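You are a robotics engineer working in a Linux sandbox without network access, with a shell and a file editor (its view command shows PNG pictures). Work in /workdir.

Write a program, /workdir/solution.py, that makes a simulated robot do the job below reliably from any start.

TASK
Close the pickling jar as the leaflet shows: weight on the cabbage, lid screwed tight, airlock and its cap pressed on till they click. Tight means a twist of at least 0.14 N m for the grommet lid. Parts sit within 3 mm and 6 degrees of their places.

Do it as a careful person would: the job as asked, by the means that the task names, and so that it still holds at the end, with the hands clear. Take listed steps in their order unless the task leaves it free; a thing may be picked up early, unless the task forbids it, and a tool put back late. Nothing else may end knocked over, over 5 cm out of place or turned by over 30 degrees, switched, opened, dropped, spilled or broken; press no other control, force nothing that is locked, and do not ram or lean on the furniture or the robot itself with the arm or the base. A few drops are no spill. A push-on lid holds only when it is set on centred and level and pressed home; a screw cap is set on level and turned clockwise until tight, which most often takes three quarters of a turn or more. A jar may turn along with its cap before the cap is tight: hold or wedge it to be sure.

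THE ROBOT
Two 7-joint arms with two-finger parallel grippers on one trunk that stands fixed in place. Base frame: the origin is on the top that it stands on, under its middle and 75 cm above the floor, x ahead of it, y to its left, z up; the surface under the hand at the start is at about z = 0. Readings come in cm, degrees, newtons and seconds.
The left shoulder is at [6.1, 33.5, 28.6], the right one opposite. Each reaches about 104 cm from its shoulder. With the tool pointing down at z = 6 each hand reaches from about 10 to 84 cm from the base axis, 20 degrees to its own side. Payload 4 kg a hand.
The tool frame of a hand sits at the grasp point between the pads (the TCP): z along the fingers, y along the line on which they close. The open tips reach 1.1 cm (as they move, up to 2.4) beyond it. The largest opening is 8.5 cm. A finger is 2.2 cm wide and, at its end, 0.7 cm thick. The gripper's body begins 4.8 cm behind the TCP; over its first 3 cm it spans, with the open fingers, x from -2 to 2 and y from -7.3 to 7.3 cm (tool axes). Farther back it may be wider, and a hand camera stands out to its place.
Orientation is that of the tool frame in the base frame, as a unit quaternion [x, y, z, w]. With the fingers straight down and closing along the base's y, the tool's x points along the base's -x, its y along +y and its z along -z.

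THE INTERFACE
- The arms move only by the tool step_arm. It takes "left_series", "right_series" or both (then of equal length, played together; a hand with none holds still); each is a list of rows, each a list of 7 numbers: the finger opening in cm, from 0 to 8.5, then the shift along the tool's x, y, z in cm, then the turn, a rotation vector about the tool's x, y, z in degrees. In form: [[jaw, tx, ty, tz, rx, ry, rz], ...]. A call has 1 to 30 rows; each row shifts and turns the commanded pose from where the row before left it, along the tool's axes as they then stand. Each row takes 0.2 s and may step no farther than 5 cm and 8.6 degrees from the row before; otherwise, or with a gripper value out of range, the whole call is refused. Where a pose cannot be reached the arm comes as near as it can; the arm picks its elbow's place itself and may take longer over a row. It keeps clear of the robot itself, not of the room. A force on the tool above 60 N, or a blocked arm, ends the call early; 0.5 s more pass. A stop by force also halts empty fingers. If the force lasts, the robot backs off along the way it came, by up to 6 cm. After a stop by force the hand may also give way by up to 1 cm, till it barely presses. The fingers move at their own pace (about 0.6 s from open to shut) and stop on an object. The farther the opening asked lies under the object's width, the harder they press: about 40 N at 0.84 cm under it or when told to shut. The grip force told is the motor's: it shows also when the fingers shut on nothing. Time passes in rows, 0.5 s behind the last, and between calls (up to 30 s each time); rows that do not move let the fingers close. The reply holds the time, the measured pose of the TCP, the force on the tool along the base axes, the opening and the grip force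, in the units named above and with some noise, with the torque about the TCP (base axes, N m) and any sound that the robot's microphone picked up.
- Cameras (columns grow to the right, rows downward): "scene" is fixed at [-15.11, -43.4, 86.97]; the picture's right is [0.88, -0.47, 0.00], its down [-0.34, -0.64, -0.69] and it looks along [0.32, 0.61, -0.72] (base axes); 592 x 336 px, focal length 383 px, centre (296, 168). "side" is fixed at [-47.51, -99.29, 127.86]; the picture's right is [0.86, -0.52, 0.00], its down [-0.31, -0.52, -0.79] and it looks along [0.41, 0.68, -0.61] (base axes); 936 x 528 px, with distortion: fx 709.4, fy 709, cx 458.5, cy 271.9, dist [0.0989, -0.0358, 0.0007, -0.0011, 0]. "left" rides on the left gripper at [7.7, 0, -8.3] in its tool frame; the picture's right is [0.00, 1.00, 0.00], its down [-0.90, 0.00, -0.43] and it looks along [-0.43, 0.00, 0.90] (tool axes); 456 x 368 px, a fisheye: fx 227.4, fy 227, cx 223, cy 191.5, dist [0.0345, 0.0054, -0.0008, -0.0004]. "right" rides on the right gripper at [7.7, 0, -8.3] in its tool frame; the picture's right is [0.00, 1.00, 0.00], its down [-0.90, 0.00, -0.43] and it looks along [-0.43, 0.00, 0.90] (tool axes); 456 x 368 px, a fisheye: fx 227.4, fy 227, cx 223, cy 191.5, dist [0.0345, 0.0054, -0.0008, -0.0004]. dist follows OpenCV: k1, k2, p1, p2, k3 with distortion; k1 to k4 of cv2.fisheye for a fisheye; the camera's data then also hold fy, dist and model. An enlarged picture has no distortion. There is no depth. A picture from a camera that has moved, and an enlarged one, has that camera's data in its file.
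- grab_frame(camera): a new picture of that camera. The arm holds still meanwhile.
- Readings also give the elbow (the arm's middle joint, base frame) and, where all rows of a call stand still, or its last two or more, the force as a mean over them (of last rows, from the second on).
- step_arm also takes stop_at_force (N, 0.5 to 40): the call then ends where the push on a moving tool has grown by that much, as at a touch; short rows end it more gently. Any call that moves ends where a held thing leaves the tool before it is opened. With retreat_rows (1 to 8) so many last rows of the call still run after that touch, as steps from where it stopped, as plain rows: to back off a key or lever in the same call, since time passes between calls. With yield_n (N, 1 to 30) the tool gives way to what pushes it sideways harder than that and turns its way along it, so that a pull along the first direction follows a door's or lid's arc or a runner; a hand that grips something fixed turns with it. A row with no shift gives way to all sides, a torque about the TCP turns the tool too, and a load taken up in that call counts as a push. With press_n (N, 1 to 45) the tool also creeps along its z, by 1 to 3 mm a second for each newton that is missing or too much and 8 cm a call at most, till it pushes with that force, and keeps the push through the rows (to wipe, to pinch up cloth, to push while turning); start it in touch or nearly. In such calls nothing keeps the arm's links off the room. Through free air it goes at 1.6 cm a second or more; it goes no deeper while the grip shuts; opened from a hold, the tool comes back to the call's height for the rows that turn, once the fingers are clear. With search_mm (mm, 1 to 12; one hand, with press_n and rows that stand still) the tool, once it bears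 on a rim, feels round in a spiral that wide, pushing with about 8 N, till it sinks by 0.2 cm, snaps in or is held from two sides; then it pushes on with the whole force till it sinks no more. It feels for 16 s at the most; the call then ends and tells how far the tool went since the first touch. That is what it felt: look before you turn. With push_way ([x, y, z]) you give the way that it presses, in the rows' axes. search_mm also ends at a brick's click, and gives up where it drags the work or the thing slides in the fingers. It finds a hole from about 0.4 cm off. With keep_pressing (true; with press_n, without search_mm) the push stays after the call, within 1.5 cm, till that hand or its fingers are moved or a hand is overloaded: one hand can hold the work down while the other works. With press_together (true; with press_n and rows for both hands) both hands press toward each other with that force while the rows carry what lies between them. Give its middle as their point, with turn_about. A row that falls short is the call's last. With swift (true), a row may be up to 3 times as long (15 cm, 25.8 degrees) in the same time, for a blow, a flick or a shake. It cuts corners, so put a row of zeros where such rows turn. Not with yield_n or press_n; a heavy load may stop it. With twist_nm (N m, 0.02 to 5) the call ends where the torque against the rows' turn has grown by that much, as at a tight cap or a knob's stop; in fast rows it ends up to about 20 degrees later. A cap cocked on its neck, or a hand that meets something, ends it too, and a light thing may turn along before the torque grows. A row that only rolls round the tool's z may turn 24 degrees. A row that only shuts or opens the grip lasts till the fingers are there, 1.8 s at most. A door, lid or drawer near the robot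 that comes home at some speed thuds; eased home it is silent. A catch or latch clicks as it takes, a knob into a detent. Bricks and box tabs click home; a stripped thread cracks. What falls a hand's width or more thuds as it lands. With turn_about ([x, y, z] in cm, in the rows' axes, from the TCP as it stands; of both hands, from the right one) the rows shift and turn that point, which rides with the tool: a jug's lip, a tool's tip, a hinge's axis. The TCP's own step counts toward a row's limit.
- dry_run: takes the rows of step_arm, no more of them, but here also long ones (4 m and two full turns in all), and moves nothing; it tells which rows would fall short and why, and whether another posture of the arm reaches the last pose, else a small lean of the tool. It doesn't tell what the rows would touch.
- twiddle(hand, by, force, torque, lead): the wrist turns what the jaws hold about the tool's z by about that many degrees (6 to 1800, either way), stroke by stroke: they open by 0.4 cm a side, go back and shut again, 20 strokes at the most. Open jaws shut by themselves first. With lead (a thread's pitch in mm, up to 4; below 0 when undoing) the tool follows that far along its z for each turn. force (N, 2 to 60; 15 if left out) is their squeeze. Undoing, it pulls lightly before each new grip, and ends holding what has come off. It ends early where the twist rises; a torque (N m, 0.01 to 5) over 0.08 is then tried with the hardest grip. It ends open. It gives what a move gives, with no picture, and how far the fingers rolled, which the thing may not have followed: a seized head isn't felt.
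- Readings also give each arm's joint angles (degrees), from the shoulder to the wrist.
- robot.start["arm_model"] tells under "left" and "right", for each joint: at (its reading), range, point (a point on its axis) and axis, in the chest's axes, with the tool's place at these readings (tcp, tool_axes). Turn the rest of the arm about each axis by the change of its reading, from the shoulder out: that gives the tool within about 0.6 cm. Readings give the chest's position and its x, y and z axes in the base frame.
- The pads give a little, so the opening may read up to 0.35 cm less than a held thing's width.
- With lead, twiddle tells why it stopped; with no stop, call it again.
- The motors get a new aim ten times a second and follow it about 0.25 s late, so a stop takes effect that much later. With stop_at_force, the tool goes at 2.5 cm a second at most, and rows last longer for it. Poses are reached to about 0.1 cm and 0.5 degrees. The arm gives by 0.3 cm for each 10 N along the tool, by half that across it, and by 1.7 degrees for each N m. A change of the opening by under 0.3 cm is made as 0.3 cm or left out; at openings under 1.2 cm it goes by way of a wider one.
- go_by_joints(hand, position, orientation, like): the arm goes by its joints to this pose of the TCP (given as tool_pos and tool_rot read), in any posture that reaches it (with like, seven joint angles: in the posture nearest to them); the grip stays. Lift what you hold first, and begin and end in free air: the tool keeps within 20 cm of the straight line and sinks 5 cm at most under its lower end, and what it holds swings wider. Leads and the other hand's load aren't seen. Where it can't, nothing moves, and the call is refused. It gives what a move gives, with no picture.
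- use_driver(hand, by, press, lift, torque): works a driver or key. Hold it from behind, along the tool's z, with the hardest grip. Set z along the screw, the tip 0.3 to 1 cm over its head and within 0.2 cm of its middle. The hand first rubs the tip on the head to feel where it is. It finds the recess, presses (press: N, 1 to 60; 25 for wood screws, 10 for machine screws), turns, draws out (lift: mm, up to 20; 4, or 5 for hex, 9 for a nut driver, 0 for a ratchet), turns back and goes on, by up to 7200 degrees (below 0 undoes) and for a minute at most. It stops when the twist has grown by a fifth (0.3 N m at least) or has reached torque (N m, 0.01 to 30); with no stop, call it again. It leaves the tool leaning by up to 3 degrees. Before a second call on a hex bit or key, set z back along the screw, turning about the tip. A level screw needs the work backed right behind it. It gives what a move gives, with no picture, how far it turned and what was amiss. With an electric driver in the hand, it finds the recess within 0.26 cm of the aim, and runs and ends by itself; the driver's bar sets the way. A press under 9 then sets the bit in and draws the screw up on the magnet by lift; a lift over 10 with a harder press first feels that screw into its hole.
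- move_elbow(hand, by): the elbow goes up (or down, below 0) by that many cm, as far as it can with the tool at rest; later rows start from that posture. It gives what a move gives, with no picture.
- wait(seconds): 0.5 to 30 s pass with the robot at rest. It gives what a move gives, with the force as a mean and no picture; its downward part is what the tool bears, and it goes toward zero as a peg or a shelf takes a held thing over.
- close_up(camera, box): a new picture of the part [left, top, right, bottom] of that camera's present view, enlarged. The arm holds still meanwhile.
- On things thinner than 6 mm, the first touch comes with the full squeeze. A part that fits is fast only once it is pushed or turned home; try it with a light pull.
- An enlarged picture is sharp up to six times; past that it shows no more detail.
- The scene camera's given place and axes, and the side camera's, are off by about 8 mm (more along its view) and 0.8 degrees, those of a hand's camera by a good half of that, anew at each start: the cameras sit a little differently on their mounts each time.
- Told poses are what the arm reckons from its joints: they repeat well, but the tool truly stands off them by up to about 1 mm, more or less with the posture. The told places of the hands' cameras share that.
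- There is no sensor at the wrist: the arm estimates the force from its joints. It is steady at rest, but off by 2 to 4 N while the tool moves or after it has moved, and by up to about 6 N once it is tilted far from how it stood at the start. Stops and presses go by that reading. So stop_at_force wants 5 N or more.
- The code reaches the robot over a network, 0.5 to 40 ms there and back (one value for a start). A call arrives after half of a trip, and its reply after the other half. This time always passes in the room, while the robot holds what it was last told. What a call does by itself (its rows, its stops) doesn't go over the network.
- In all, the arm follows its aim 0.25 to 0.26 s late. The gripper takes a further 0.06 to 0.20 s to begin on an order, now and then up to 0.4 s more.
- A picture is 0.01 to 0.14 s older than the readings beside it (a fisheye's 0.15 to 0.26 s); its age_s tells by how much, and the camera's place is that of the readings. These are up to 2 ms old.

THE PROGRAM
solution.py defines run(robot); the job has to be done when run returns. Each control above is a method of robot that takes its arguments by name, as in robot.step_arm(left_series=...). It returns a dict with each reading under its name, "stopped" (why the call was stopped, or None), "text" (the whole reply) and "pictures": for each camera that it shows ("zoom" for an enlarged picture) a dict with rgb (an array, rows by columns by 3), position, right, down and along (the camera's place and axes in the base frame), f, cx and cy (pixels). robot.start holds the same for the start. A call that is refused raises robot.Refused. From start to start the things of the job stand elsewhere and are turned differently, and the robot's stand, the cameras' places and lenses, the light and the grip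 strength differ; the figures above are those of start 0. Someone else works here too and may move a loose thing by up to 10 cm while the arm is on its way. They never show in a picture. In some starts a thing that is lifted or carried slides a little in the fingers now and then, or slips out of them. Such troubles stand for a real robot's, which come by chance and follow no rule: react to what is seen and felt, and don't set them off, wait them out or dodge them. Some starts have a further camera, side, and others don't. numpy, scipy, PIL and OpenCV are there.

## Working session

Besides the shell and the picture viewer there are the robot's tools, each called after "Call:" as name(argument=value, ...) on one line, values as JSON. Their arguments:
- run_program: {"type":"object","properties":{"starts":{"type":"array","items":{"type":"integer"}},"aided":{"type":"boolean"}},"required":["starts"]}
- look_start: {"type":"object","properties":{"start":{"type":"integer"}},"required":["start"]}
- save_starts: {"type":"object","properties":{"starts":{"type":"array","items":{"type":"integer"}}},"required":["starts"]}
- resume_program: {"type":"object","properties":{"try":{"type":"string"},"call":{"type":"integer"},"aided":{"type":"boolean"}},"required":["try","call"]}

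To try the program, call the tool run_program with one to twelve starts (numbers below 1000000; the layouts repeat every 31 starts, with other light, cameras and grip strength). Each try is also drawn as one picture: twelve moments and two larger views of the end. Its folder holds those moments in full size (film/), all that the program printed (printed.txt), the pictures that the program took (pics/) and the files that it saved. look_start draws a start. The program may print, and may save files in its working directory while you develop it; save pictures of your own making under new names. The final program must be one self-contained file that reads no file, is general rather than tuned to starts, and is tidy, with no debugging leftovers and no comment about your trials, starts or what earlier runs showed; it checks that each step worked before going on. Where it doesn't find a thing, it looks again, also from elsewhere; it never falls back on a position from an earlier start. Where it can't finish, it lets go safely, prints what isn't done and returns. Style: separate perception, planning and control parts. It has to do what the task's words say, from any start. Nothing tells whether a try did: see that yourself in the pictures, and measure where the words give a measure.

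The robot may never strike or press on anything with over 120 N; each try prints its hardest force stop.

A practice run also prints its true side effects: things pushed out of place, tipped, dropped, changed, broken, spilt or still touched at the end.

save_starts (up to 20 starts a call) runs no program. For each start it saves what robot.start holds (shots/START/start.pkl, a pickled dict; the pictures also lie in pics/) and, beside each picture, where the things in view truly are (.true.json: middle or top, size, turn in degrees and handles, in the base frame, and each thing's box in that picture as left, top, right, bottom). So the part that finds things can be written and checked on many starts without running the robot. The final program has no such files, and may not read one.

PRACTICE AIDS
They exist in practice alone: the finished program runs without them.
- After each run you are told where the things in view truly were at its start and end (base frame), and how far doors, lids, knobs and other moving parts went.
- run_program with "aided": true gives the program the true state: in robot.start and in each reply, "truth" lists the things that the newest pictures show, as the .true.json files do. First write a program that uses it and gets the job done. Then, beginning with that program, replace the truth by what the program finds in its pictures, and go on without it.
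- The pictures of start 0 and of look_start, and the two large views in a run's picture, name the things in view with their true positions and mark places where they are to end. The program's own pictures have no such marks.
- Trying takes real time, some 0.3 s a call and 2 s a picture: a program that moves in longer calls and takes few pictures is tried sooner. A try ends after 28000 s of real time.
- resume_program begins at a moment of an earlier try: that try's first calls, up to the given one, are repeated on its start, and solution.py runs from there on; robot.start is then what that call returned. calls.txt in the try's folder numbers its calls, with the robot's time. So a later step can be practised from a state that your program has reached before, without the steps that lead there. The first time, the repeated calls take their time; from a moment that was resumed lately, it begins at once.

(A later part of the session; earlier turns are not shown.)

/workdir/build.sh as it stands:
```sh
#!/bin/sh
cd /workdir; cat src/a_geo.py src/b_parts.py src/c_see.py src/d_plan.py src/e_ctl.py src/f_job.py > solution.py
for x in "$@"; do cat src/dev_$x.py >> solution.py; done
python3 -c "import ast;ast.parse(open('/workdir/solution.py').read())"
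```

Call:
resume_program(try="041_start94", call=116, aided=true)

```text
start 94: the program ran to its end; ended at 460 s after 137 calls; force stops 0; side effects: none; picture: runs/049_start94/film.png
truly, at the start (base frame, cm): pickling jar middle [26.7, -32.1, 7.8], turned -89.0 degrees; pickle weight middle [30.1, -45.1, 2.9], turned -103.0 degrees; float bell middle [22.6, -51.1, 3.7], turned 92.0 degrees; grommet lid middle [29.8, -19.1, 2.9], turned -131.0 degrees; airlock cup middle [19.2, -18.3, 2.8], turned -179.0 degrees; vent cap middle [29.0, -54.1, 2.1], turned -34.0 degrees; masa ball middle [55.1, -5.1, 3.3]; masa ball middle [64.1, -6.1, 3.3]; pastry dough middle [62.0, 9.0, 3.3]; pastry board middle [62.0, 5.0, 0.8], turned 180.0 degrees; nutcracker lever middle [45.8, 25.0, 19.6], turned to -95.0 degrees (shut -95.0, open 0.0); pickling leaflet middle [55.7, -32.4, 13.3], turned -89.0 degrees; bean jug middle [52.0, -62.1, 4.3], turned -90.0 degrees; rolling pin middle [79.0, 6.0, 2.8], turned -90.0 degrees; pickling board middle [30.2, -31.0, 2.1], turned -89.0 degrees; butter churn crank middle [77.0, 28.1, 23.7], turned to -0.0 degrees (shut 0.0, open 360.0)
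truly, at the end (base frame, cm): pickling jar middle [26.7, -32.1, 7.8], turned -89.0 degrees; pickle weight middle [26.8, -32.2, 12.1], turned -94.0 degrees; float bell middle [22.6, -51.1, 3.7], turned 92.0 degrees; grommet lid middle [26.7, -32.1, 15.7], turned 79.0 degrees; airlock cup middle [19.2, -18.3, 2.8], turned -179.0 degrees; vent cap middle [29.0, -54.1, 2.1], turned -34.0 degrees; pickling board middle [30.2, -31.0, 2.1], turned -89.0 degrees; pickling leaflet middle [55.7, -32.4, 13.3], turned -89.0 degrees; cherry stoner plunger middle [32.0, 44.0, 18.7], slid to -0.0 (shut 0.0, open 3.4)
truly, parts that move: nutcracker lever turns from -95 (shut) to 0 (open) degrees: -95 at the start, -95 to -95 on the way, -95 at the end; butter churn crank turns from 0 (shut) to 360 (open) degrees: -0 at the start, -0 to -0 on the way, -0 at the end; cherry stoner plunger slides from 0 (shut) to 34 (open) mm: -0 at the start, -0 to -0 on the way, -0 at the end
True
```

Call:
resume_program(try="041_start93", call=203, aided=true)

```text
start 93: the program ran to its end; ended at 502 s after 91 calls; force stops 0; side effects: pk lid was dropped, not set down; pk weight was dropped, not set down; picture: runs/050_start93/film.png
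truly, at the start (base frame, cm): pickling jar middle [22.0, 2.0, 7.8], turned -90.0 degrees; pickle weight middle [35.1, 20.9, 2.9], turned 92.0 degrees; float bell middle [12.7, 4.8, 3.7], turned -115.0 degrees; grommet lid middle [23.8, 18.2, 2.9], turned -10.0 degrees; airlock cup middle [12.6, 16.4, 2.8], turned -85.0 degrees; vent cap middle [22.2, -21.1, 2.1], turned 43.0 degrees; nutcracker lever middle [40.8, 60.0, 19.6], turned to -95.0 degrees (shut -95.0, open 0.0); pastry dough middle [57.1, 44.0, 3.3]; masa ball middle [50.1, 29.9, 3.3]; pastry board middle [57.0, 40.0, 0.8], turned 180.0 degrees; pickling leaflet middle [50.5, 3.0, 13.3], turned -90.0 degrees; scrap cup middle [55.0, 59.5, 3.0], turned 180.0 degrees; butter churn crank middle [72.0, 63.1, 23.7], turned to -0.0 degrees (shut 0.0, open 360.0); masa ball middle [59.1, 28.9, 3.3]; nutcracker middle [28.5, 60.0, 3.4], turned -90.0 degrees; walnut middle [48.8, 68.9, 1.9], turned 1.0 degrees
truly, at the end (base frame, cm): pickling jar middle [22.0, 2.0, 7.8], turned -90.0 degrees; pickle weight middle [22.0, 1.9, 12.1], turned -79.0 degrees; float bell middle [12.7, 4.8, 3.7], turned -115.0 degrees; grommet lid middle [22.0, 2.0, 15.7], turned -103.0 degrees; airlock cup middle [12.6, 16.4, 2.9], turned 7.0 degrees; vent cap middle [22.2, -21.1, 2.1], turned 43.0 degrees; pickling board middle [25.5, 3.0, 2.1], turned -90.0 degrees; cherry stoner plunger middle [27.0, 79.0, 18.7], slid to -0.0 (shut 0.0, open 3.4); pickling leaflet middle [50.6, 3.0, 13.3], turned -90.0 degrees; nutcracker lever middle [40.8, 60.0, 19.6], turned to -95.0 degrees (shut -95.0, open 0.0)
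truly, parts that move: nutcracker lever turns from -95 (shut) to 0 (open) degrees: -95 at the start, -95 to -95 on the way, -95 at the end; butter churn crank turns from 0 (shut) to 360 (open) degrees: -0 at the start, -0 to -0 on the way, -0 at the end; cherry stoner plunger slides from 0 (shut) to 34 (open) mm: -0 at the start, -0 to -0 on the way, -0 at the end
True
```

Call:
resume_program(try="041_start81", call=143, aided=true)

```text
start 81: the program ran to its end; ended at 542 s after 161 calls; force stops 0; side effects: pk weight was dropped, not set down; pk lid was dropped, not set down; picture: runs/051_start81/film.png
truly, at the start (base frame, cm): pickling jar middle [22.0, -38.0, 7.8], turned -90.0 degrees; pickle weight middle [33.5, -48.1, 2.9], turned -107.0 degrees; float bell middle [20.3, -58.5, 3.7], turned -97.0 degrees; grommet lid middle [28.1, -22.1, 2.9], turned 95.0 degrees; airlock cup middle [24.8, -13.4, 2.8], turned 176.0 degrees; vent cap middle [21.4, -51.1, 2.1], turned 61.0 degrees; nutcracker lever middle [40.8, 20.0, 19.6], turned to -95.0 degrees (shut -95.0, open 0.0); pickling leaflet middle [50.5, -37.0, 13.3], turned -90.0 degrees; masa ball middle [50.1, -10.1, 3.3]; pastry dough middle [57.0, 4.0, 3.3]; bean jug middle [47.0, -67.1, 4.3], turned -90.0 degrees; butter churn crank middle [72.0, 23.1, 23.7], turned to -0.0 degrees (shut 0.0, open 360.0); masa ball middle [59.1, -11.1, 3.3]; pastry board middle [57.0, 0.0, 0.8], turned 180.0 degrees; pickling board middle [25.5, -37.0, 2.1], turned -90.0 degrees; scrap cup middle [55.0, 19.5, 3.0], turned 180.0 degrees
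truly, at the end (base frame, cm): pickling jar middle [22.0, -38.0, 7.8], turned -90.0 degrees; pickle weight middle [21.9, -38.0, 12.1], turned -33.0 degrees; float bell middle [20.3, -58.5, 3.7], turned -97.0 degrees; grommet lid middle [22.0, -38.0, 15.7], turned 35.0 degrees; airlock cup middle [15.6, -31.2, 2.8], turned 0.0 degrees; vent cap middle [21.4, -51.1, 2.1], turned 61.0 degrees; pickling board middle [25.5, -37.0, 2.1], turned -90.0 degrees; pickling leaflet middle [50.5, -37.0, 13.3], turned -90.0 degrees; cherry stoner plunger middle [27.0, 39.0, 18.7], slid to -0.0 (shut 0.0, open 3.4); bean jug middle [47.0, -67.1, 4.3], turned -90.0 degrees
truly, parts that move: nutcracker lever turns from -95 (shut) to 0 (open) degrees: -95 at the start, -95 to -95 on the way, -95 at the end; butter churn crank turns from 0 (shut) to 360 (open) degrees: -0 at the start, -0 to -0 on the way, -0 at the end; cherry stoner plunger slides from 0 (shut) to 34 (open) mm: -0 at the start, -0 to -0 on the way, -0 at the end
Trouble: there is no room to put the lid down
Trouble: the lid is no longer in the fingers
Trouble: the lid is no longer in the fingers
True
```

```bash
cd /workdir; grep -v "fit see" runs/051*/log.txt | cut -c1-220 | head -120
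```

```text
 258.7   27 #12 STEP screw_on
 258.7   28 #12  pickups lid deliveries 1s []
 258.7   35 #12  pickups lid meetings 6s [('right', 0.5, -150, 0, 11.7), ('right', 0.5, -150, 0, 11.7), ('right', 0.5, 150, 0, 12.0)]
 286.4   53 #21     step 13 {'stop_at_force': 6.0} [5.2, -45.04, 4.58] F [-0.3, -0.3, 0.9] T 0.09 w 2.2 
 287.8   55 #22   grip right lid 0.32 [  5.18 -45.02   4.62]
 288.5   57 #23     move err [ 0.08 -0.04  0.01]
 289.6   58 #24     move err [-0.02  0.01  0.01]
 290.6   60 #25     move err [ 0.03  0.   -0.06]
 297.5   71 #27     swing with load True
 298.3   72 #29     move err [-0.07 -0.04  0.02]
 307.6   85 #33     move err [ 0.02  0.03 -0.02]
 315.3   95 #35     step 21 {'stop_at_force': 6.0} [37.96, 4.1, 47.05] F [1.7, 1.2, 0.3] T -0.53 w 8.53 
 316.8   97 #36   grip left lid 4.56 [37.88  4.2  47.1 ]
 316.8   98 #37 PEEK before [([38.5, 1.9, 47.1], 89)] 90.20331839784052
 317.9  100 #39 PEEK after [([38.5, 1.9, 47.0], 89)] None
 327.2  111 #43     move err [-0.02 -0.07  0.08]
 331.3  117 #45   REFUSED go_by_joints it found no way there; nothing moved
 331.3  118 #46   REFUSED go_by_joints it found no way there; nothing moved
 335.8  123 #47     swing with load True
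 335.8  123 #48   REFUSED go_by_joints it found no way there; nothing moved
 335.8  123 #48     swing with load False
 335.8  123 #48     swing with load False
 335.8  123 #48     swing with load False
 345.6  137 #49     swing with load True
 345.6  138 #50   REFUSED go_by_joints it found no way there; nothing moved
 345.6  138 #51   REFUSED go_by_joints it found no way there; nothing moved
 349.3  143 #52     swing with load True
 349.3  143 #53   REFUSED go_by_joints it found no way there; nothing moved
 349.3  143 #53     swing with load False
 349.3  143 #53     swing with load False
 349.3  143 #53     swing with load False
 349.3  143 #53   enter failed [ 33.5  -22.25   8.3 ]
 349.3  144 #54   REFUSED go_by_joints it found no way there; nothing moved
 349.3  144 #55   REFUSED go_by_joints it found no way there; nothing moved
 352.5  148 #56     swing with load True
 352.5  148 #57   REFUSED go_by_joints it found no way there; nothing moved
 352.5  148 #57     swing with load False
 352.5  148 #57     swing with load False
 352.5  148 #57     swing with load False
 357.9  156 #58     swing with load True
 357.9  156 #59   REFUSED go_by_joints it found no way there; nothing moved
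 357.9  156 #60   REFUSED go_by_joints it found no way there; nothing moved
 361.6  161 #61     swing with load True
 361.6  161 #62   REFUSED go_by_joints it found no way there; nothing moved
 361.6  161 #62     swing with load False
 361.6  161 #62     swing with load False
 361.6  161 #62     swing with load False
 361.6  161 #62   enter failed [ 33.5  -22.25   8.3 ]
 361.6  161 #62 TROUBLE there is no room to put the lid down
 361.6  163 #63   REFUSED go_by_joints it found no way there; nothing moved
 361.6  163 #64   REFUSED go_by_joints it found no way there; nothing moved
 365.5  167 #65     swing with load True
 365.5  168 #66   REFUSED go_by_joints it found no way there; nothing moved
 365.5  168 #66     swing with load False
 365.5  168 #66     swing with load False
 365.5  168 #66     swing with load False
 371.3  175 #67      go_by_joints ['heard: thud', 'stopped (left hand): the held thing left the tool; the commanded pose is now the measured ']
 371.3  175 #67 TROUBLE the lid is no longer in the fingers
 390.2  211 #79  pickups lid deliveries 3s []
 390.2  214 #79  pickups lid meetings 3s [('right', 0.5, -165, 0, 7.6), ('right', 0.5, 165, 0, 7.6), ('right', 0.5, 165, 0, 7.7)]
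 411.8  224 #83     move err [-0.1  -0.23  0.  ]
 418.8  231 #88     step 13 {'stop_at_force': 6.0} [21.37, -0.56, 5.34] F [0.1, 0.1, 3.0] T 0.14 w 2.2 
 420.1  232 #89   grip right lid 0.43 [21.38 -0.56  5.33]
 420.8  233 #90     move err [-0.03 -0.01 -0.  ]
 422.0  235 #91     move err [ 0.03 -0.03  0.03]
 429.9  247 #94     swing with load True
 430.6  248 #96     move err [-0.06  0.   -0.02]
 441.4  264 #100     move err [ 0.    0.03 -0.01]
 449.0  274 #102     step 21 {'stop_at_force': 6.0} [37.99, 4.11, 47.02] F [1.8, 2.0, -1.2] T -0.45 w 8.53 
 450.5  277 #103   grip left lid 4.44 [37.99  4.14 47.02]
 450.5  277 #104 PEEK before [([38.0, 2.0, 47.0], 90)] 89.86447640806438
 451.7  280 #106 PEEK after [([38.0, 2.0, 47.0], 90)] None
 461.0  291 #110     move err [ 0.04 -0.02 -0.02]
 468.6  300 #112     swing with load True
 470.1  302 #114     step 11 {} [28.53, -17.15, 28.21] F [-1.0, -0.6, 0.1] T -0.01 w 3.56 ['heard: thud', 'stopped in row 5 (left hand): the held thing left the tool; the commanded pose is now the ']
 470.1  302 #114 TROUBLE the lid is no longer in the fingers
 484.3  327 #127  pickups lid deliveries 2s [('right', 4.5, 10, 0, 0.2), ('right', 4.5, -5, 0, 0.3), ('right', 4.5, -5, 0, 0.8)]
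 515.6  348 #136     step 12 {'stop_at_force': 6.0} [28.89, -17.55, 5.48] F [1.3, 0.6, 1.6] T 0.08 w 6.52 
 516.9  349 #137   grip right lid 4.56 [ 28.88 -17.57   5.49]
 517.6  350 #138     move err [ 0.02 -0.03  0.05]
 518.9  352 #139     move err [-0.04  0.07 -0.01]
 519.9  355 #141    fit held lid q1.00 s0.79 [ 27.09 -24.26   3.12] t0.1 err [ 0.09 -0.05  0.02] true tilt 0 r [8, 22, -4, 139, -14, 26, 142]
 524.4  362 #143     move err [-0.14 -0.09  0.05]
 527.2  366 #146     move err [-0.06  0.06 -0.09]
 528.0  367 #147     move err [0.02 0.03 0.08]
 529.0  370 #149    fit held lid q1.00 s0.78 [ 22.02 -38.03  16.49] t0.1 err [ 0.03 -0.03 -0.01] true tilt 0 offjar [0. 0.] r [-11, -6, 16, 133, -5, 61, 149]
 530.5  373 #151     move err [-0.01 -0.01 -0.02]
 532.7  377 #152     step 16 {'stop_at_force': 6.0} [22.12, -38.29, 18.27] F [2.0, 1.5, 2.6] T 0.02 w 4.52 ['stopped in row 8 (right hand): the force on the tool changed by as much as was asked; the ']
 533.9  379 #153     step 9 {'stop_at_force': 6.0} [22.12, -38.29, 18.27] F [0.8, 0.5, 2.0] T 0.02 w 4.52 ['stopped in row 3 (right hand): the force on the tool changed by as much as was asked; the ']
 533.9  379 #153   let go lid off 0.56 [ 0.03 -0.  ] tilt 0.2
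 541.5  388 #161   checked lid [0. 0. 0.]
 541.5  388 #161 END
```

```bash
cd /workdir; ./build.sh log
```

```text
(no output)
```

Call:
run_program(starts=[95,96,97,98,99,100,101,102,103,104,106,110], aided=true)

```text
start 95: the program ran to its end; ended at 488 s after 315 calls; force stops 0; side effects: none; picture: runs/052_start95/film.png
truly, at the start (base frame, cm): pickling jar middle [22.0, -3.0, 7.8], turned -90.0 degrees; pickle weight middle [28.4, -17.9, 2.9], turned -162.0 degrees; float bell middle [12.7, 3.4, 3.7], turned 96.0 degrees; grommet lid middle [33.2, 18.2, 2.9], turned -130.0 degrees; airlock cup middle [21.5, 12.7, 2.8], turned -103.0 degrees; vent cap middle [12.3, -11.1, 2.1], turned -81.0 degrees; pickling leaflet middle [50.5, -2.0, 13.3], turned -90.0 degrees; masa ball middle [50.1, 24.9, 3.3]; bean jug middle [47.0, -32.1, 4.3], turned -90.0 degrees; masa ball middle [59.1, 23.9, 3.3]; nutcracker lever middle [40.8, 55.0, 19.6], turned to -95.0 degrees (shut -95.0, open 0.0); pickling board middle [25.5, -2.0, 2.1], turned -90.0 degrees; pastry dough middle [57.1, 39.0, 3.3]; pastry board middle [57.0, 35.0, 0.8], turned 180.0 degrees
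truly, at the end (base frame, cm): pickling jar middle [22.0, -2.9, 7.8], turned -92.0 degrees; pickle weight middle [22.0, -2.9, 12.1], turned -144.0 degrees; float bell middle [22.0, -2.8, 20.7], turned 60.0 degrees; grommet lid middle [22.0, -2.9, 15.1], turned -22.0 degrees; airlock cup middle [22.0, -2.9, 18.7], turned -60.0 degrees; vent cap middle [22.0, -2.9, 23.3], turned -60.0 degrees; cherry stoner plunger middle [27.0, 74.0, 18.7], slid to -0.0 (shut 0.0, open 3.4); pickling board middle [25.5, -2.0, 2.1], turned -90.0 degrees; nutcracker lever middle [40.8, 55.0, 19.6], turned to -95.0 degrees (shut -95.0, open 0.0); pickling leaflet middle [50.5, -2.0, 13.3], turned -90.0 degrees
truly, parts that move: nutcracker lever turns from -95 (shut) to 0 (open) degrees: -95 at the start, -95 to -95 on the way, -95 at the end; cherry stoner plunger slides from 0 (shut) to 34 (open) mm: -0 at the start, -0 to -0 on the way, -0 at the end
The jar is closed.

start 96: the program ran to its end; ended at 561 s after 359 calls; force stops 0; side effects: none; picture: runs/052_start96/film.png
truly, at the start (base frame, cm): pickling jar middle [22.0, 2.0, 7.8], turned -90.0 degrees; pickle weight middle [29.0, -17.9, 2.9], turned 27.0 degrees; float bell middle [21.3, -13.5, 3.7], turned -121.0 degrees; grommet lid middle [27.8, 15.5, 2.9], turned 119.0 degrees; airlock cup middle [12.3, 19.8, 2.8], turned -75.0 degrees; vent cap middle [13.1, -17.1, 2.1], turned 50.0 degrees; pickling leaflet middle [50.6, 2.0, 13.3], turned -90.0 degrees; masa ball middle [50.1, 29.9, 3.3]; nutcracker lever middle [40.8, 60.0, 19.6], turned to -95.0 degrees (shut -95.0, open 0.0); masa ball middle [59.1, 28.9, 3.3]; pickling board middle [25.5, 3.0, 2.1], turned -90.0 degrees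; bean jug middle [47.0, -27.1, 4.3], turned -90.0 degrees; pastry dough middle [57.1, 44.0, 3.3]; pastry board middle [57.0, 40.0, 0.8], turned 180.0 degrees
truly, at the end (base frame, cm): pickling jar middle [22.1, 2.1, 7.8], turned -93.0 degrees; pickle weight middle [22.2, 2.1, 12.1], turned 77.0 degrees; float bell middle [22.0, 2.1, 20.7], turned -131.0 degrees; grommet lid middle [22.1, 2.1, 15.1], turned -55.0 degrees; airlock cup middle [22.1, 2.1, 18.7], turned -60.0 degrees; vent cap middle [22.1, 2.1, 23.3], turned 130.0 degrees; cherry stoner plunger middle [27.0, 79.0, 18.7], slid to -0.0 (shut 0.0, open 3.4); pickling board middle [25.5, 3.0, 2.1], turned -90.0 degrees; nutcracker lever middle [40.8, 60.0, 19.6], turned to -95.0 degrees (shut -95.0, open 0.0); pickling leaflet middle [50.6, 2.0, 13.3], turned -90.0 degrees
truly, parts that move: nutcracker lever turns from -95 (shut) to 0 (open) degrees: -95 at the start, -95 to -95 on the way, -95 at the end; cherry stoner plunger slides from 0 (shut) to 34 (open) mm: -0 at the start, -0 to -0 on the way, -0 at the end
Trouble: the weight is no longer in the fingers
Trouble: the lid is no longer in the fingers
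Trouble: the lid is no longer in the fingers
The jar is closed.

start 97: the program ran to its end; ended at 498 s after 298 calls; force stops 0; side effects: none; picture: runs/052_start97/film.png
truly, at the start (base frame, cm): pickling jar middle [22.0, -38.0, 7.8], turned -90.0 degrees; pickle weight middle [28.4, -50.0, 2.9], turned 71.0 degrees; float bell middle [29.1, -59.3, 3.7], turned -58.0 degrees; grommet lid middle [28.8, -21.3, 2.9], turned 103.0 degrees; airlock cup middle [20.1, -15.7, 2.8], turned 86.0 degrees; vent cap middle [13.1, -46.8, 2.1], turned -11.0 degrees; nutcracker lever middle [40.8, 20.0, 19.6], turned to -95.0 degrees (shut -95.0, open 0.0); masa ball middle [50.1, -10.1, 3.3]; pastry dough middle [57.0, 4.0, 3.3]; bean jug middle [47.0, -67.1, 4.3], turned -90.0 degrees; masa ball middle [59.1, -11.1, 3.3]; pastry board middle [57.0, 0.0, 0.8], turned 180.0 degrees; butter churn crank middle [72.0, 23.1, 23.7], turned to -0.0 degrees (shut 0.0, open 360.0)
truly, at the end (base frame, cm): pickling jar middle [22.1, -37.9, 7.8], turned -89.0 degrees; pickle weight middle [22.0, -37.8, 12.1], turned 91.0 degrees; float bell middle [22.1, -38.0, 20.7], turned 29.0 degrees; grommet lid middle [22.1, -37.9, 15.1], turned -157.0 degrees; airlock cup middle [22.1, -37.9, 18.7], turned -80.0 degrees; vent cap middle [22.1, -37.9, 23.3], turned -1.0 degrees; pickling board middle [25.5, -37.0, 2.1], turned -90.0 degrees; pickling leaflet middle [52.0, -37.3, 13.3], turned -91.0 degrees; cherry stoner plunger middle [27.0, 39.0, 18.7], slid to -0.0 (shut 0.0, open 3.4)
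truly, parts that move: nutcracker lever turns from -95 (shut) to 0 (open) degrees: -95 at the start, -95 to -95 on the way, -95 at the end; butter churn crank turns from 0 (shut) to 360 (open) degrees: -0 at the start, -0 to -0 on the way, -0 at the end; cherry stoner plunger slides from 0 (shut) to 34 (open) mm: -0 at the start, -0 to -0 on the way, -0 at the end
The jar is closed.

start 98: the program ran to its end; ended at 671 s after 396 calls; force stops 0; side effects: none; picture: runs/052_start98/film.png
truly, at the start (base frame, cm): pickling jar middle [26.8, -32.3, 7.8], turned -90.0 degrees; pickle weight middle [32.4, -45.8, 2.9], turned 69.0 degrees; float bell middle [18.9, -53.6, 3.7], turned 14.0 degrees; grommet lid middle [36.5, -19.5, 2.9], turned -116.0 degrees; airlock cup middle [21.5, -18.0, 2.8], turned -93.0 degrees; vent cap middle [26.8, -54.3, 2.1], turned 54.0 degrees; masa ball middle [55.1, -5.1, 3.3]; masa ball middle [64.1, -6.1, 3.3]; pastry dough middle [62.0, 9.0, 3.3]; pastry board middle [62.0, 5.0, 0.8], turned 180.0 degrees; nutcracker lever middle [45.8, 25.0, 19.6], turned to -95.0 degrees (shut -95.0, open 0.0); pickling leaflet middle [59.6, -32.6, 13.3], turned -88.0 degrees; bean jug middle [52.0, -62.1, 4.3], turned -90.0 degrees; rolling pin middle [79.0, 6.0, 2.8], turned -90.0 degrees; pickling board middle [30.3, -31.3, 2.1], turned -90.0 degrees; butter churn crank middle [77.0, 28.1, 23.7], turned to -0.0 degrees (shut 0.0, open 360.0)
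truly, at the end (base frame, cm): pickling jar middle [27.3, -32.4, 7.8], turned -94.0 degrees; pickle weight middle [27.4, -32.7, 12.1], turned 174.0 degrees; float bell middle [27.2, -32.3, 20.7], turned 74.0 degrees; grommet lid middle [27.3, -32.4, 15.1], turned -4.0 degrees; airlock cup middle [27.3, -32.4, 18.7], turned 139.0 degrees; vent cap middle [27.3, -32.4, 23.3], turned 134.0 degrees; pickling board middle [30.3, -31.3, 2.1], turned -90.0 degrees; cherry stoner plunger middle [32.0, 44.0, 18.7], slid to -0.0 (shut 0.0, open 3.4); pickling leaflet middle [59.6, -32.6, 13.3], turned -88.0 degrees
truly, parts that move: nutcracker lever turns from -95 (shut) to 0 (open) degrees: -95 at the start, -95 to -95 on the way, -95 at the end; butter churn crank turns from 0 (shut) to 360 (open) degrees: -0 at the start, -0 to -0 on the way, -0 at the end; cherry stoner plunger slides from 0 (shut) to 34 (open) mm: -0 at the start, -0 to -0 on the way, -0 at the end
Trouble: the weight is not quite where it was seen
Trouble: the airlock cup is not quite where it was seen
Trouble: the float bell is not quite where it was seen
Trouble: the vent cap is not quite where it was seen
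The jar is closed.

start 99: the program ran to its end; ended at 704 s after 402 calls; force stops 0; side effects: none; picture: runs/052_start99/film.png
truly, at the start (base frame, cm): pickling jar middle [26.9, -32.7, 7.8], turned -90.0 degrees; pickle weight middle [39.9, -32.7, 2.9], turned 142.0 degrees; float bell middle [18.0, -35.0, 3.7], turned 1.0 degrees; grommet lid middle [29.8, -17.9, 2.9], turned 160.0 degrees; airlock cup middle [20.2, -19.7, 2.8], turned -180.0 degrees; vent cap middle [26.3, -48.3, 2.1], turned -80.0 degrees; nutcracker lever middle [45.8, 25.0, 19.6], turned to -95.0 degrees (shut -95.0, open 0.0); pickling leaflet middle [55.5, -32.0, 13.3], turned -90.0 degrees; masa ball middle [55.1, -5.1, 3.3]; bean jug middle [52.0, -62.1, 4.3], turned -90.0 degrees; pickling board middle [30.4, -31.7, 2.1], turned -90.0 degrees; masa ball middle [64.1, -6.1, 3.3]; pastry dough middle [62.0, 9.0, 3.3]; pastry board middle [62.0, 5.0, 0.8], turned 180.0 degrees
truly, at the end (base frame, cm): pickling jar middle [27.0, -32.6, 7.8], turned -92.0 degrees; pickle weight middle [27.1, -32.7, 12.1], turned 89.0 degrees; float bell middle [27.0, -32.7, 20.7], turned 11.0 degrees; grommet lid middle [27.0, -32.6, 15.1], turned -2.0 degrees; airlock cup middle [27.0, -32.6, 18.7], turned 120.0 degrees; vent cap middle [27.0, -32.6, 23.3], turned -20.0 degrees; pickling board middle [30.4, -31.7, 2.1], turned -90.0 degrees; cherry stoner plunger middle [32.0, 44.0, 18.7], slid to -0.0 (shut 0.0, open 3.4); pickling leaflet middle [55.5, -32.0, 13.3], turned -90.0 degrees
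truly, parts that move: nutcracker lever turns from -95 (shut) to 0 (open) degrees: -95 at the start, -95 to -95 on the way, -95 at the end; cherry stoner plunger slides from 0 (shut) to 34 (open) mm: -0 at the start, -0 to -0 on the way, -0 at the end
The jar is closed.

start 100: the program ran to its end; ended at 755 s after 435 calls; force stops 0; side effects: none; picture: runs/052_start100/film.png
truly, at the start (base frame, cm): pickling jar middle [22.0, 2.0, 7.8], turned -90.0 degrees; pickle weight middle [32.8, -16.9, 2.9], turned 147.0 degrees; float bell middle [18.5, 18.6, 3.7], turned -23.0 degrees; grommet lid middle [29.2, 16.3, 2.9], turned 83.0 degrees; airlock cup middle [15.5, 13.4, 2.8], turned -107.0 degrees; vent cap middle [20.9, -16.8, 2.1], turned 90.0 degrees; nutcracker lever middle [40.8, 60.0, 19.6], turned to -95.0 degrees (shut -95.0, open 0.0); pickling leaflet middle [54.1, 2.8, 13.3], turned -89.0 degrees; butter churn crank middle [72.0, 63.1, 23.7], turned to -0.0 degrees (shut 0.0, open 360.0); pastry dough middle [57.1, 44.0, 3.3]; masa ball middle [50.1, 29.9, 3.3]; pickling board middle [25.5, 3.0, 2.1], turned -90.0 degrees; pastry board middle [57.0, 40.0, 0.8], turned 180.0 degrees; scrap cup middle [55.0, 59.5, 3.0], turned 180.0 degrees; masa ball middle [59.1, 28.9, 3.3]; nutcracker middle [28.5, 60.0, 3.4], turned -90.0 degrees
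truly, at the end (base frame, cm): pickling jar middle [22.2, 2.2, 7.8], turned -96.0 degrees; pickle weight middle [22.2, 2.2, 12.1], turned -169.0 degrees; float bell middle [22.0, 2.2, 20.7], turned -25.0 degrees; grommet lid middle [22.2, 2.2, 15.1], turned -83.0 degrees; airlock cup middle [22.2, 2.2, 18.7], turned 3.0 degrees; vent cap middle [22.2, 2.2, 23.3], turned 130.0 degrees; cherry stoner plunger middle [27.0, 79.0, 18.7], slid to -0.0 (shut 0.0, open 3.4); pickling board middle [25.5, 3.0, 2.1], turned -90.0 degrees; nutcracker lever middle [40.8, 60.0, 19.6], turned to -95.0 degrees (shut -95.0, open 0.0); pickling leaflet middle [54.1, 2.8, 13.3], turned -89.0 degrees
truly, parts that move: nutcracker lever turns from -95 (shut) to 0 (open) degrees: -95 at the start, -95 to -95 on the way, -95 at the end; butter churn crank turns from 0 (shut) to 360 (open) degrees: -0 at the start, -0 to -0 on the way, -0 at the end; cherry stoner plunger slides from 0 (shut) to 34 (open) mm: -0 at the start, -0 to -0 on the way, -0 at the end
Trouble: the fingers met something on the way to the airlock cup
Trouble: the airlock cup is not quite where it was seen
Trouble: the arm cannot bring the airlock cup to the jar
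Trouble: the airlock cup did not come to sit in its place
The jar is closed.

start 101: the program ran to its end; ended at 606 s after 378 calls; force stops 0; side effects: none; picture: runs/052_start101/film.png
truly, at the start (base frame, cm): pickling jar middle [22.0, -3.0, 7.8], turned -90.0 degrees; pickle weight middle [27.9, -23.9, 2.9], turned -32.0 degrees; float bell middle [18.3, 10.9, 3.7], turned -101.0 degrees; grommet lid middle [33.4, 17.4, 2.9], turned 32.0 degrees; airlock cup middle [20.9, 22.0, 2.8], turned -157.0 degrees; vent cap middle [10.9, -23.5, 1.7], turned 68.0 degrees; pickling leaflet middle [50.5, -2.0, 13.3], turned -90.0 degrees; nutcracker lever middle [40.8, 55.0, 19.6], turned to -95.0 degrees (shut -95.0, open 0.0); pickling board middle [25.5, -2.0, 2.1], turned -90.0 degrees; masa ball middle [50.1, 24.9, 3.3]; pastry dough middle [57.1, 39.0, 3.3]; pastry board middle [57.0, 35.0, 0.8], turned 180.0 degrees; masa ball middle [59.1, 23.9, 3.3]; scrap cup middle [55.0, 54.5, 3.0], turned 180.0 degrees; butter churn crank middle [72.0, 58.1, 23.7], turned to -0.0 degrees (shut 0.0, open 360.0); nutcracker middle [28.5, 55.0, 3.4], turned -90.0 degrees
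truly, at the end (base frame, cm): pickling jar middle [22.1, -2.9, 7.8], turned -90.0 degrees; pickle weight middle [22.2, -3.0, 12.1], turned 28.0 degrees; float bell middle [22.1, -2.9, 20.7], turned -84.0 degrees; grommet lid middle [22.1, -2.9, 15.1], turned 141.0 degrees; airlock cup middle [22.1, -2.9, 18.7], turned -39.0 degrees; vent cap middle [22.1, -2.9, 23.3], turned 112.0 degrees; cherry stoner plunger middle [27.0, 74.0, 18.7], slid to -0.0 (shut 0.0, open 3.4); pickling board middle [25.5, -2.0, 2.1], turned -90.0 degrees; nutcracker lever middle [40.8, 55.0, 19.6], turned to -95.0 degrees (shut -95.0, open 0.0); pickling leaflet middle [50.5, -2.0, 13.3], turned -90.0 degrees
truly, parts that move: nutcracker lever turns from -95 (shut) to 0 (open) degrees: -95 at the start, -95 to -95 on the way, -95 at the end; butter churn crank turns from 0 (shut) to 360 (open) degrees: -0 at the start, -0 to -0 on the way, -0 at the end; cherry stoner plunger slides from 0 (shut) to 34 (open) mm: -0 at the start, -0 to -0 on the way, -0 at the end
Trouble: the vent cap is not quite where it was seen
The jar is closed.

start 102: the program ran to its end; ended at 577 s after 320 calls; force stops 0; side effects: none; picture: runs/052_start102/film.png
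truly, at the start (base frame, cm): pickling jar middle [22.0, -38.0, 7.8], turned -90.0 degrees; pickle weight middle [31.8, -56.1, 2.9], turned -95.0 degrees; float bell middle [13.7, -28.9, 3.7], turned -49.0 degrees; grommet lid middle [22.9, -15.9, 2.9], turned 46.0 degrees; airlock cup middle [13.5, -7.8, 1.7], turned 84.0 degrees; vent cap middle [11.2, -48.0, 1.8], turned 15.0 degrees; bean jug middle [47.0, -67.1, 4.3], turned -90.0 degrees; pickling leaflet middle [52.6, -38.1, 13.3], turned -90.0 degrees; nutcracker lever middle [40.8, 20.0, 19.6], turned to -95.0 degrees (shut -95.0, open 0.0); masa ball middle [50.1, -10.1, 3.3]; masa ball middle [59.1, -11.1, 3.3]; pastry dough middle [57.0, 4.0, 3.3]; pastry board middle [57.0, 0.0, 0.8], turned 180.0 degrees; butter churn crank middle [72.0, 23.1, 23.7], turned to -0.0 degrees (shut 0.0, open 360.0); pickling board middle [25.5, -37.0, 2.1], turned -90.0 degrees; scrap cup middle [55.0, 19.5, 3.0], turned 180.0 degrees
truly, at the end (base frame, cm): pickling jar middle [21.9, -38.0, 7.8], turned -90.0 degrees; pickle weight middle [21.9, -38.2, 12.1], turned -45.0 degrees; float bell middle [21.9, -38.0, 20.7], turned -23.0 degrees; grommet lid middle [21.9, -38.0, 15.1], turned 145.0 degrees; airlock cup middle [21.9, -38.0, 18.7], turned 0.0 degrees; vent cap middle [21.9, -38.0, 23.3], turned 113.0 degrees; pickling board middle [25.5, -37.0, 2.1], turned -90.0 degrees; cherry stoner plunger middle [27.0, 39.0, 18.7], slid to -0.0 (shut 0.0, open 3.4); pickling leaflet middle [52.6, -38.1, 13.3], turned -90.0 degrees
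truly, parts that move: nutcracker lever turns from -95 (shut) to 0 (open) degrees: -95 at the start, -95 to -95 on the way, -95 at the end; butter churn crank turns from 0 (shut) to 360 (open) degrees: -0 at the start, -0 to -0 on the way, -0 at the end; cherry stoner plunger slides from 0 (shut) to 34 (open) mm: -0 at the start, -0 to -0 on the way, -0 at the end
The jar is closed.

start 103: the program ran to its end; ended at 503 s after 312 calls; force stops 0; side effects: none; picture: runs/052_start103/film.png
truly, at the start (base frame, cm): pickling jar middle [26.9, -23.4, 7.8], turned -91.0 degrees; pickle weight middle [39.0, -30.1, 2.9], turned 143.0 degrees; float bell middle [18.5, -42.8, 3.7], turned -113.0 degrees; grommet lid middle [39.3, -16.2, 2.9], turned -84.0 degrees; airlock cup middle [25.9, 2.6, 2.8], turned 84.0 degrees; vent cap middle [24.6, -33.4, 2.1], turned 115.0 degrees; pickling leaflet middle [55.5, -22.0, 13.3], turned -90.0 degrees; bean jug middle [52.0, -52.1, 4.3], turned -90.0 degrees; masa ball middle [55.1, 4.9, 3.3]; masa ball middle [64.1, 3.9, 3.3]; pickling board middle [30.4, -22.5, 2.1], turned -91.0 degrees
truly, at the end (base frame, cm): pickling jar middle [27.0, -23.3, 7.8], turned -94.0 degrees; pickle weight middle [27.0, -23.4, 12.1], turned -159.0 degrees; float bell middle [27.1, -23.5, 20.7], turned -133.0 degrees; grommet lid middle [27.0, -23.3, 15.1], turned 133.0 degrees; airlock cup middle [27.0, -23.3, 18.7], turned -60.0 degrees; vent cap middle [27.0, -23.3, 23.3], turned 116.0 degrees; cherry stoner plunger middle [32.0, 54.0, 18.7], slid to -0.0 (shut 0.0, open 3.4); pickling board middle [30.4, -22.5, 2.1], turned -91.0 degrees; pickling leaflet middle [55.5, -22.0, 13.3], turned -90.0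 degrees
truly, parts that move: cherry stoner plunger slides from 0 (shut) to 34 (open) mm: -0 at the start, -0 to -0 on the way, -0 at the end; nutcracker lever turns from -95 (shut) to 0 (open) degrees: -95 at the start, -95 to -95 on the way, -95 at the end
The jar is closed.

start 104: the program ran to its end; ended at 1036 s after 522 calls; force stops 0; side effects: none; picture: runs/052_start104/film.png
truly, at the start (base frame, cm): pickling jar middle [27.0, -33.0, 7.8], turned -90.0 degrees; pickle weight middle [30.6, -49.4, 2.9], turned -53.0 degrees; float bell middle [13.9, -30.3, 1.0], turned -91.0 degrees; grommet lid middle [29.8, -20.6, 2.9], turned 123.0 degrees; airlock cup middle [15.4, -5.2, 1.7], turned -143.0 degrees; vent cap middle [16.0, -50.8, 1.8], turned 54.0 degrees; pickling leaflet middle [55.5, -32.0, 13.3], turned -90.0 degrees; masa ball middle [55.1, -5.1, 3.3]; nutcracker lever middle [45.8, 25.0, 19.6], turned to -95.0 degrees (shut -95.0, open 0.0); bean jug middle [52.0, -62.1, 4.3], turned -90.0 degrees; masa ball middle [64.1, -6.1, 3.3]; pastry dough middle [62.0, 9.0, 3.3]; pastry board middle [62.0, 5.0, 0.8], turned 180.0 degrees; pickling board middle [30.5, -32.0, 2.1], turned -90.0 degrees
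truly, at the end (base frame, cm): pickling jar middle [27.1, -32.9, 7.8], turned -95.0 degrees; pickle weight middle [27.1, -33.0, 12.1], turned 3.0 degrees; float bell middle [27.1, -32.8, 20.7], turned -35.0 degrees; grommet lid middle [27.1, -32.9, 15.1], turned -52.0 degrees; airlock cup middle [27.1, -32.9, 18.7], turned 80.0 degrees; vent cap middle [27.1, -32.9, 23.3], turned 172.0 degrees; pickling board middle [30.5, -32.0, 2.1], turned -90.0 degrees; cherry stoner plunger middle [32.0, 44.0, 18.7], slid to -0.0 (shut 0.0, open 3.4); pickling leaflet middle [55.5, -32.0, 13.3], turned -90.0 degrees
truly, parts that move: nutcracker lever turns from -95 (shut) to 0 (open) degrees: -95 at the start, -95 to -95 on the way, -95 at the end; cherry stoner plunger slides from 0 (shut) to 34 (open) mm: -0 at the start, -0 to -0 on the way, -0 at the end
Trouble: the fingers did not close on the airlock cup
Trouble: the airlock cup is not quite where it was seen
Trouble: the airlock cup is not quite where it was seen
Trouble: the airlock cup does not sit in its place
Trouble: the airlock cup is not quite where it was seen
Trouble: the arm cannot bring the float bell to the jar
Trouble: the arm cannot bring the float bell to the jar
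The jar is closed.

start 106: the program ran to its end; ended at 943 s after 542 calls; force stops 0; side effects: none; picture: runs/052_start106/film.png
truly, at the start (base frame, cm): pickling jar middle [22.0, -3.0, 7.8], turned -90.0 degrees; pickle weight middle [31.2, -19.7, 2.9], turned -164.0 degrees; float bell middle [8.7, -4.2, 1.0], turned 90.0 degrees; grommet lid middle [28.7, 14.4, 2.9], turned 89.0 degrees; airlock cup middle [19.9, 20.8, 2.8], turned -21.0 degrees; vent cap middle [12.5, 5.2, 2.1], turned 12.0 degrees; pickling leaflet middle [50.5, -2.0, 13.3], turned -90.0 degrees; masa ball middle [50.1, 24.9, 3.3]; nutcracker lever middle [40.8, 55.0, 19.6], turned to -95.0 degrees (shut -95.0, open 0.0); masa ball middle [59.1, 23.9, 3.3]; bean jug middle [47.0, -32.1, 4.3], turned -90.0 degrees; pastry dough middle [57.1, 39.0, 3.3]; pastry board middle [57.0, 35.0, 0.8], turned 180.0 degrees; pickling board middle [25.5, -2.0, 2.1], turned -90.0 degrees; nutcracker middle [28.5, 55.0, 3.4], turned -90.0 degrees; scrap cup middle [55.0, 54.5, 3.0], turned 180.0 degrees
truly, at the end (base frame, cm): pickling jar middle [22.0, -2.8, 7.8], turned -94.0 degrees; pickle weight middle [21.9, -2.7, 12.1], turned 175.0 degrees; float bell middle [22.1, -2.8, 20.7], turned 74.0 degrees; grommet lid middle [22.0, -2.8, 15.1], turned -32.0 degrees; airlock cup middle [22.0, -2.8, 18.7], turned 117.0 degrees; vent cap middle [22.0, -2.8, 23.3], turned -39.0 degrees; cherry stoner plunger middle [27.0, 74.0, 18.7], slid to -0.0 (shut 0.0, open 3.4); pickling board middle [25.5, -2.0, 2.1], turned -90.0 degrees; nutcracker lever middle [40.8, 55.0, 19.6], turned to -95.0 degrees (shut -95.0, open 0.0); pickling leaflet middle [50.5, -2.0, 13.3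], turned -90.0 degrees
truly, parts that move: nutcracker lever turns from -95 (shut) to 0 (open) degrees: -95 at the start, -95 to -95 on the way, -95 at the end; cherry stoner plunger slides from 0 (shut) to 34 (open) mm: -0 at the start, -0 to -0 on the way, -0 at the end
Trouble: the weight is no longer in the fingers
Trouble: the airlock cup has slid in the fingers
Trouble: the airlock cup does not sit in its place
Trouble: the float bell is not quite where it was seen
The jar is closed.

start 110: the program ran to its end; ended at 699 s after 410 calls; force stops 0; side effects: none; picture: runs/052_start110/film.png
truly, at the start (base frame, cm): pickling jar middle [22.0, -38.0, 7.8], turned -90.0 degrees; pickle weight middle [32.9, -55.3, 2.9], turned 179.0 degrees; float bell middle [16.2, -25.7, 3.7], turned -18.0 degrees; grommet lid middle [27.0, -21.0, 2.9], turned -18.0 degrees; airlock cup middle [19.1, -11.1, 2.8], turned 88.0 degrees; vent cap middle [11.0, -56.5, 1.8], turned 108.0 degrees; bean jug middle [47.0, -67.1, 4.3], turned -90.0 degrees; nutcracker lever middle [40.8, 20.0, 19.6], turned to -95.0 degrees (shut -95.0, open 0.0); pickling leaflet middle [53.3, -37.7, 13.3], turned -87.0 degrees; masa ball middle [50.1, -10.1, 3.3]; pastry dough middle [57.0, 4.0, 3.3]; butter churn crank middle [72.0, 23.1, 23.7], turned to -0.0 degrees (shut 0.0, open 360.0); masa ball middle [59.1, -11.1, 3.3]; pastry board middle [57.0, 0.0, 0.8], turned 180.0 degrees; pickling board middle [25.5, -37.0, 2.1], turned -90.0 degrees; scrap cup middle [55.0, 19.5, 3.0], turned 180.0 degrees
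truly, at the end (base frame, cm): pickling jar middle [22.0, -38.0, 7.8], turned -90.0 degrees; pickle weight middle [22.1, -38.0, 12.1], turned -72.0 degrees; float bell middle [22.1, -37.9, 20.7], turned -126.0 degrees; grommet lid middle [22.0, -38.0, 15.1], turned 112.0 degrees; airlock cup middle [22.0, -38.0, 18.7], turned 99.0 degrees; vent cap middle [22.0, -38.0, 23.3], turned 169.0 degrees; pickling board middle [25.5, -37.0, 2.1], turned -90.0 degrees; cherry stoner plunger middle [27.0, 39.0, 18.7], slid to -0.0 (shut 0.0, open 3.4); pickling leaflet middle [53.3, -37.7, 13.3], turned -87.0 degrees
truly, parts that move: nutcracker lever turns from -95 (shut) to 0 (open) degrees: -95 at the start, -95 to -94.2 on the way, -94.2 at the end; butter churn crank turns from 0 (shut) to 360 (open) degrees: -0 at the start, -0 to -0 on the way, -0 at the end; cherry stoner plunger slides from 0 (shut) to 34 (open) mm: -0 at the start, -0 to -0 on the way, -0 at the end
Trouble: the fingers did not close on the weight
Trouble: the weight is not quite where it was seen
Trouble: the airlock cup is not quite where it was seen
Trouble: the vent cap is not quite where it was seen
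The jar is closed.
```

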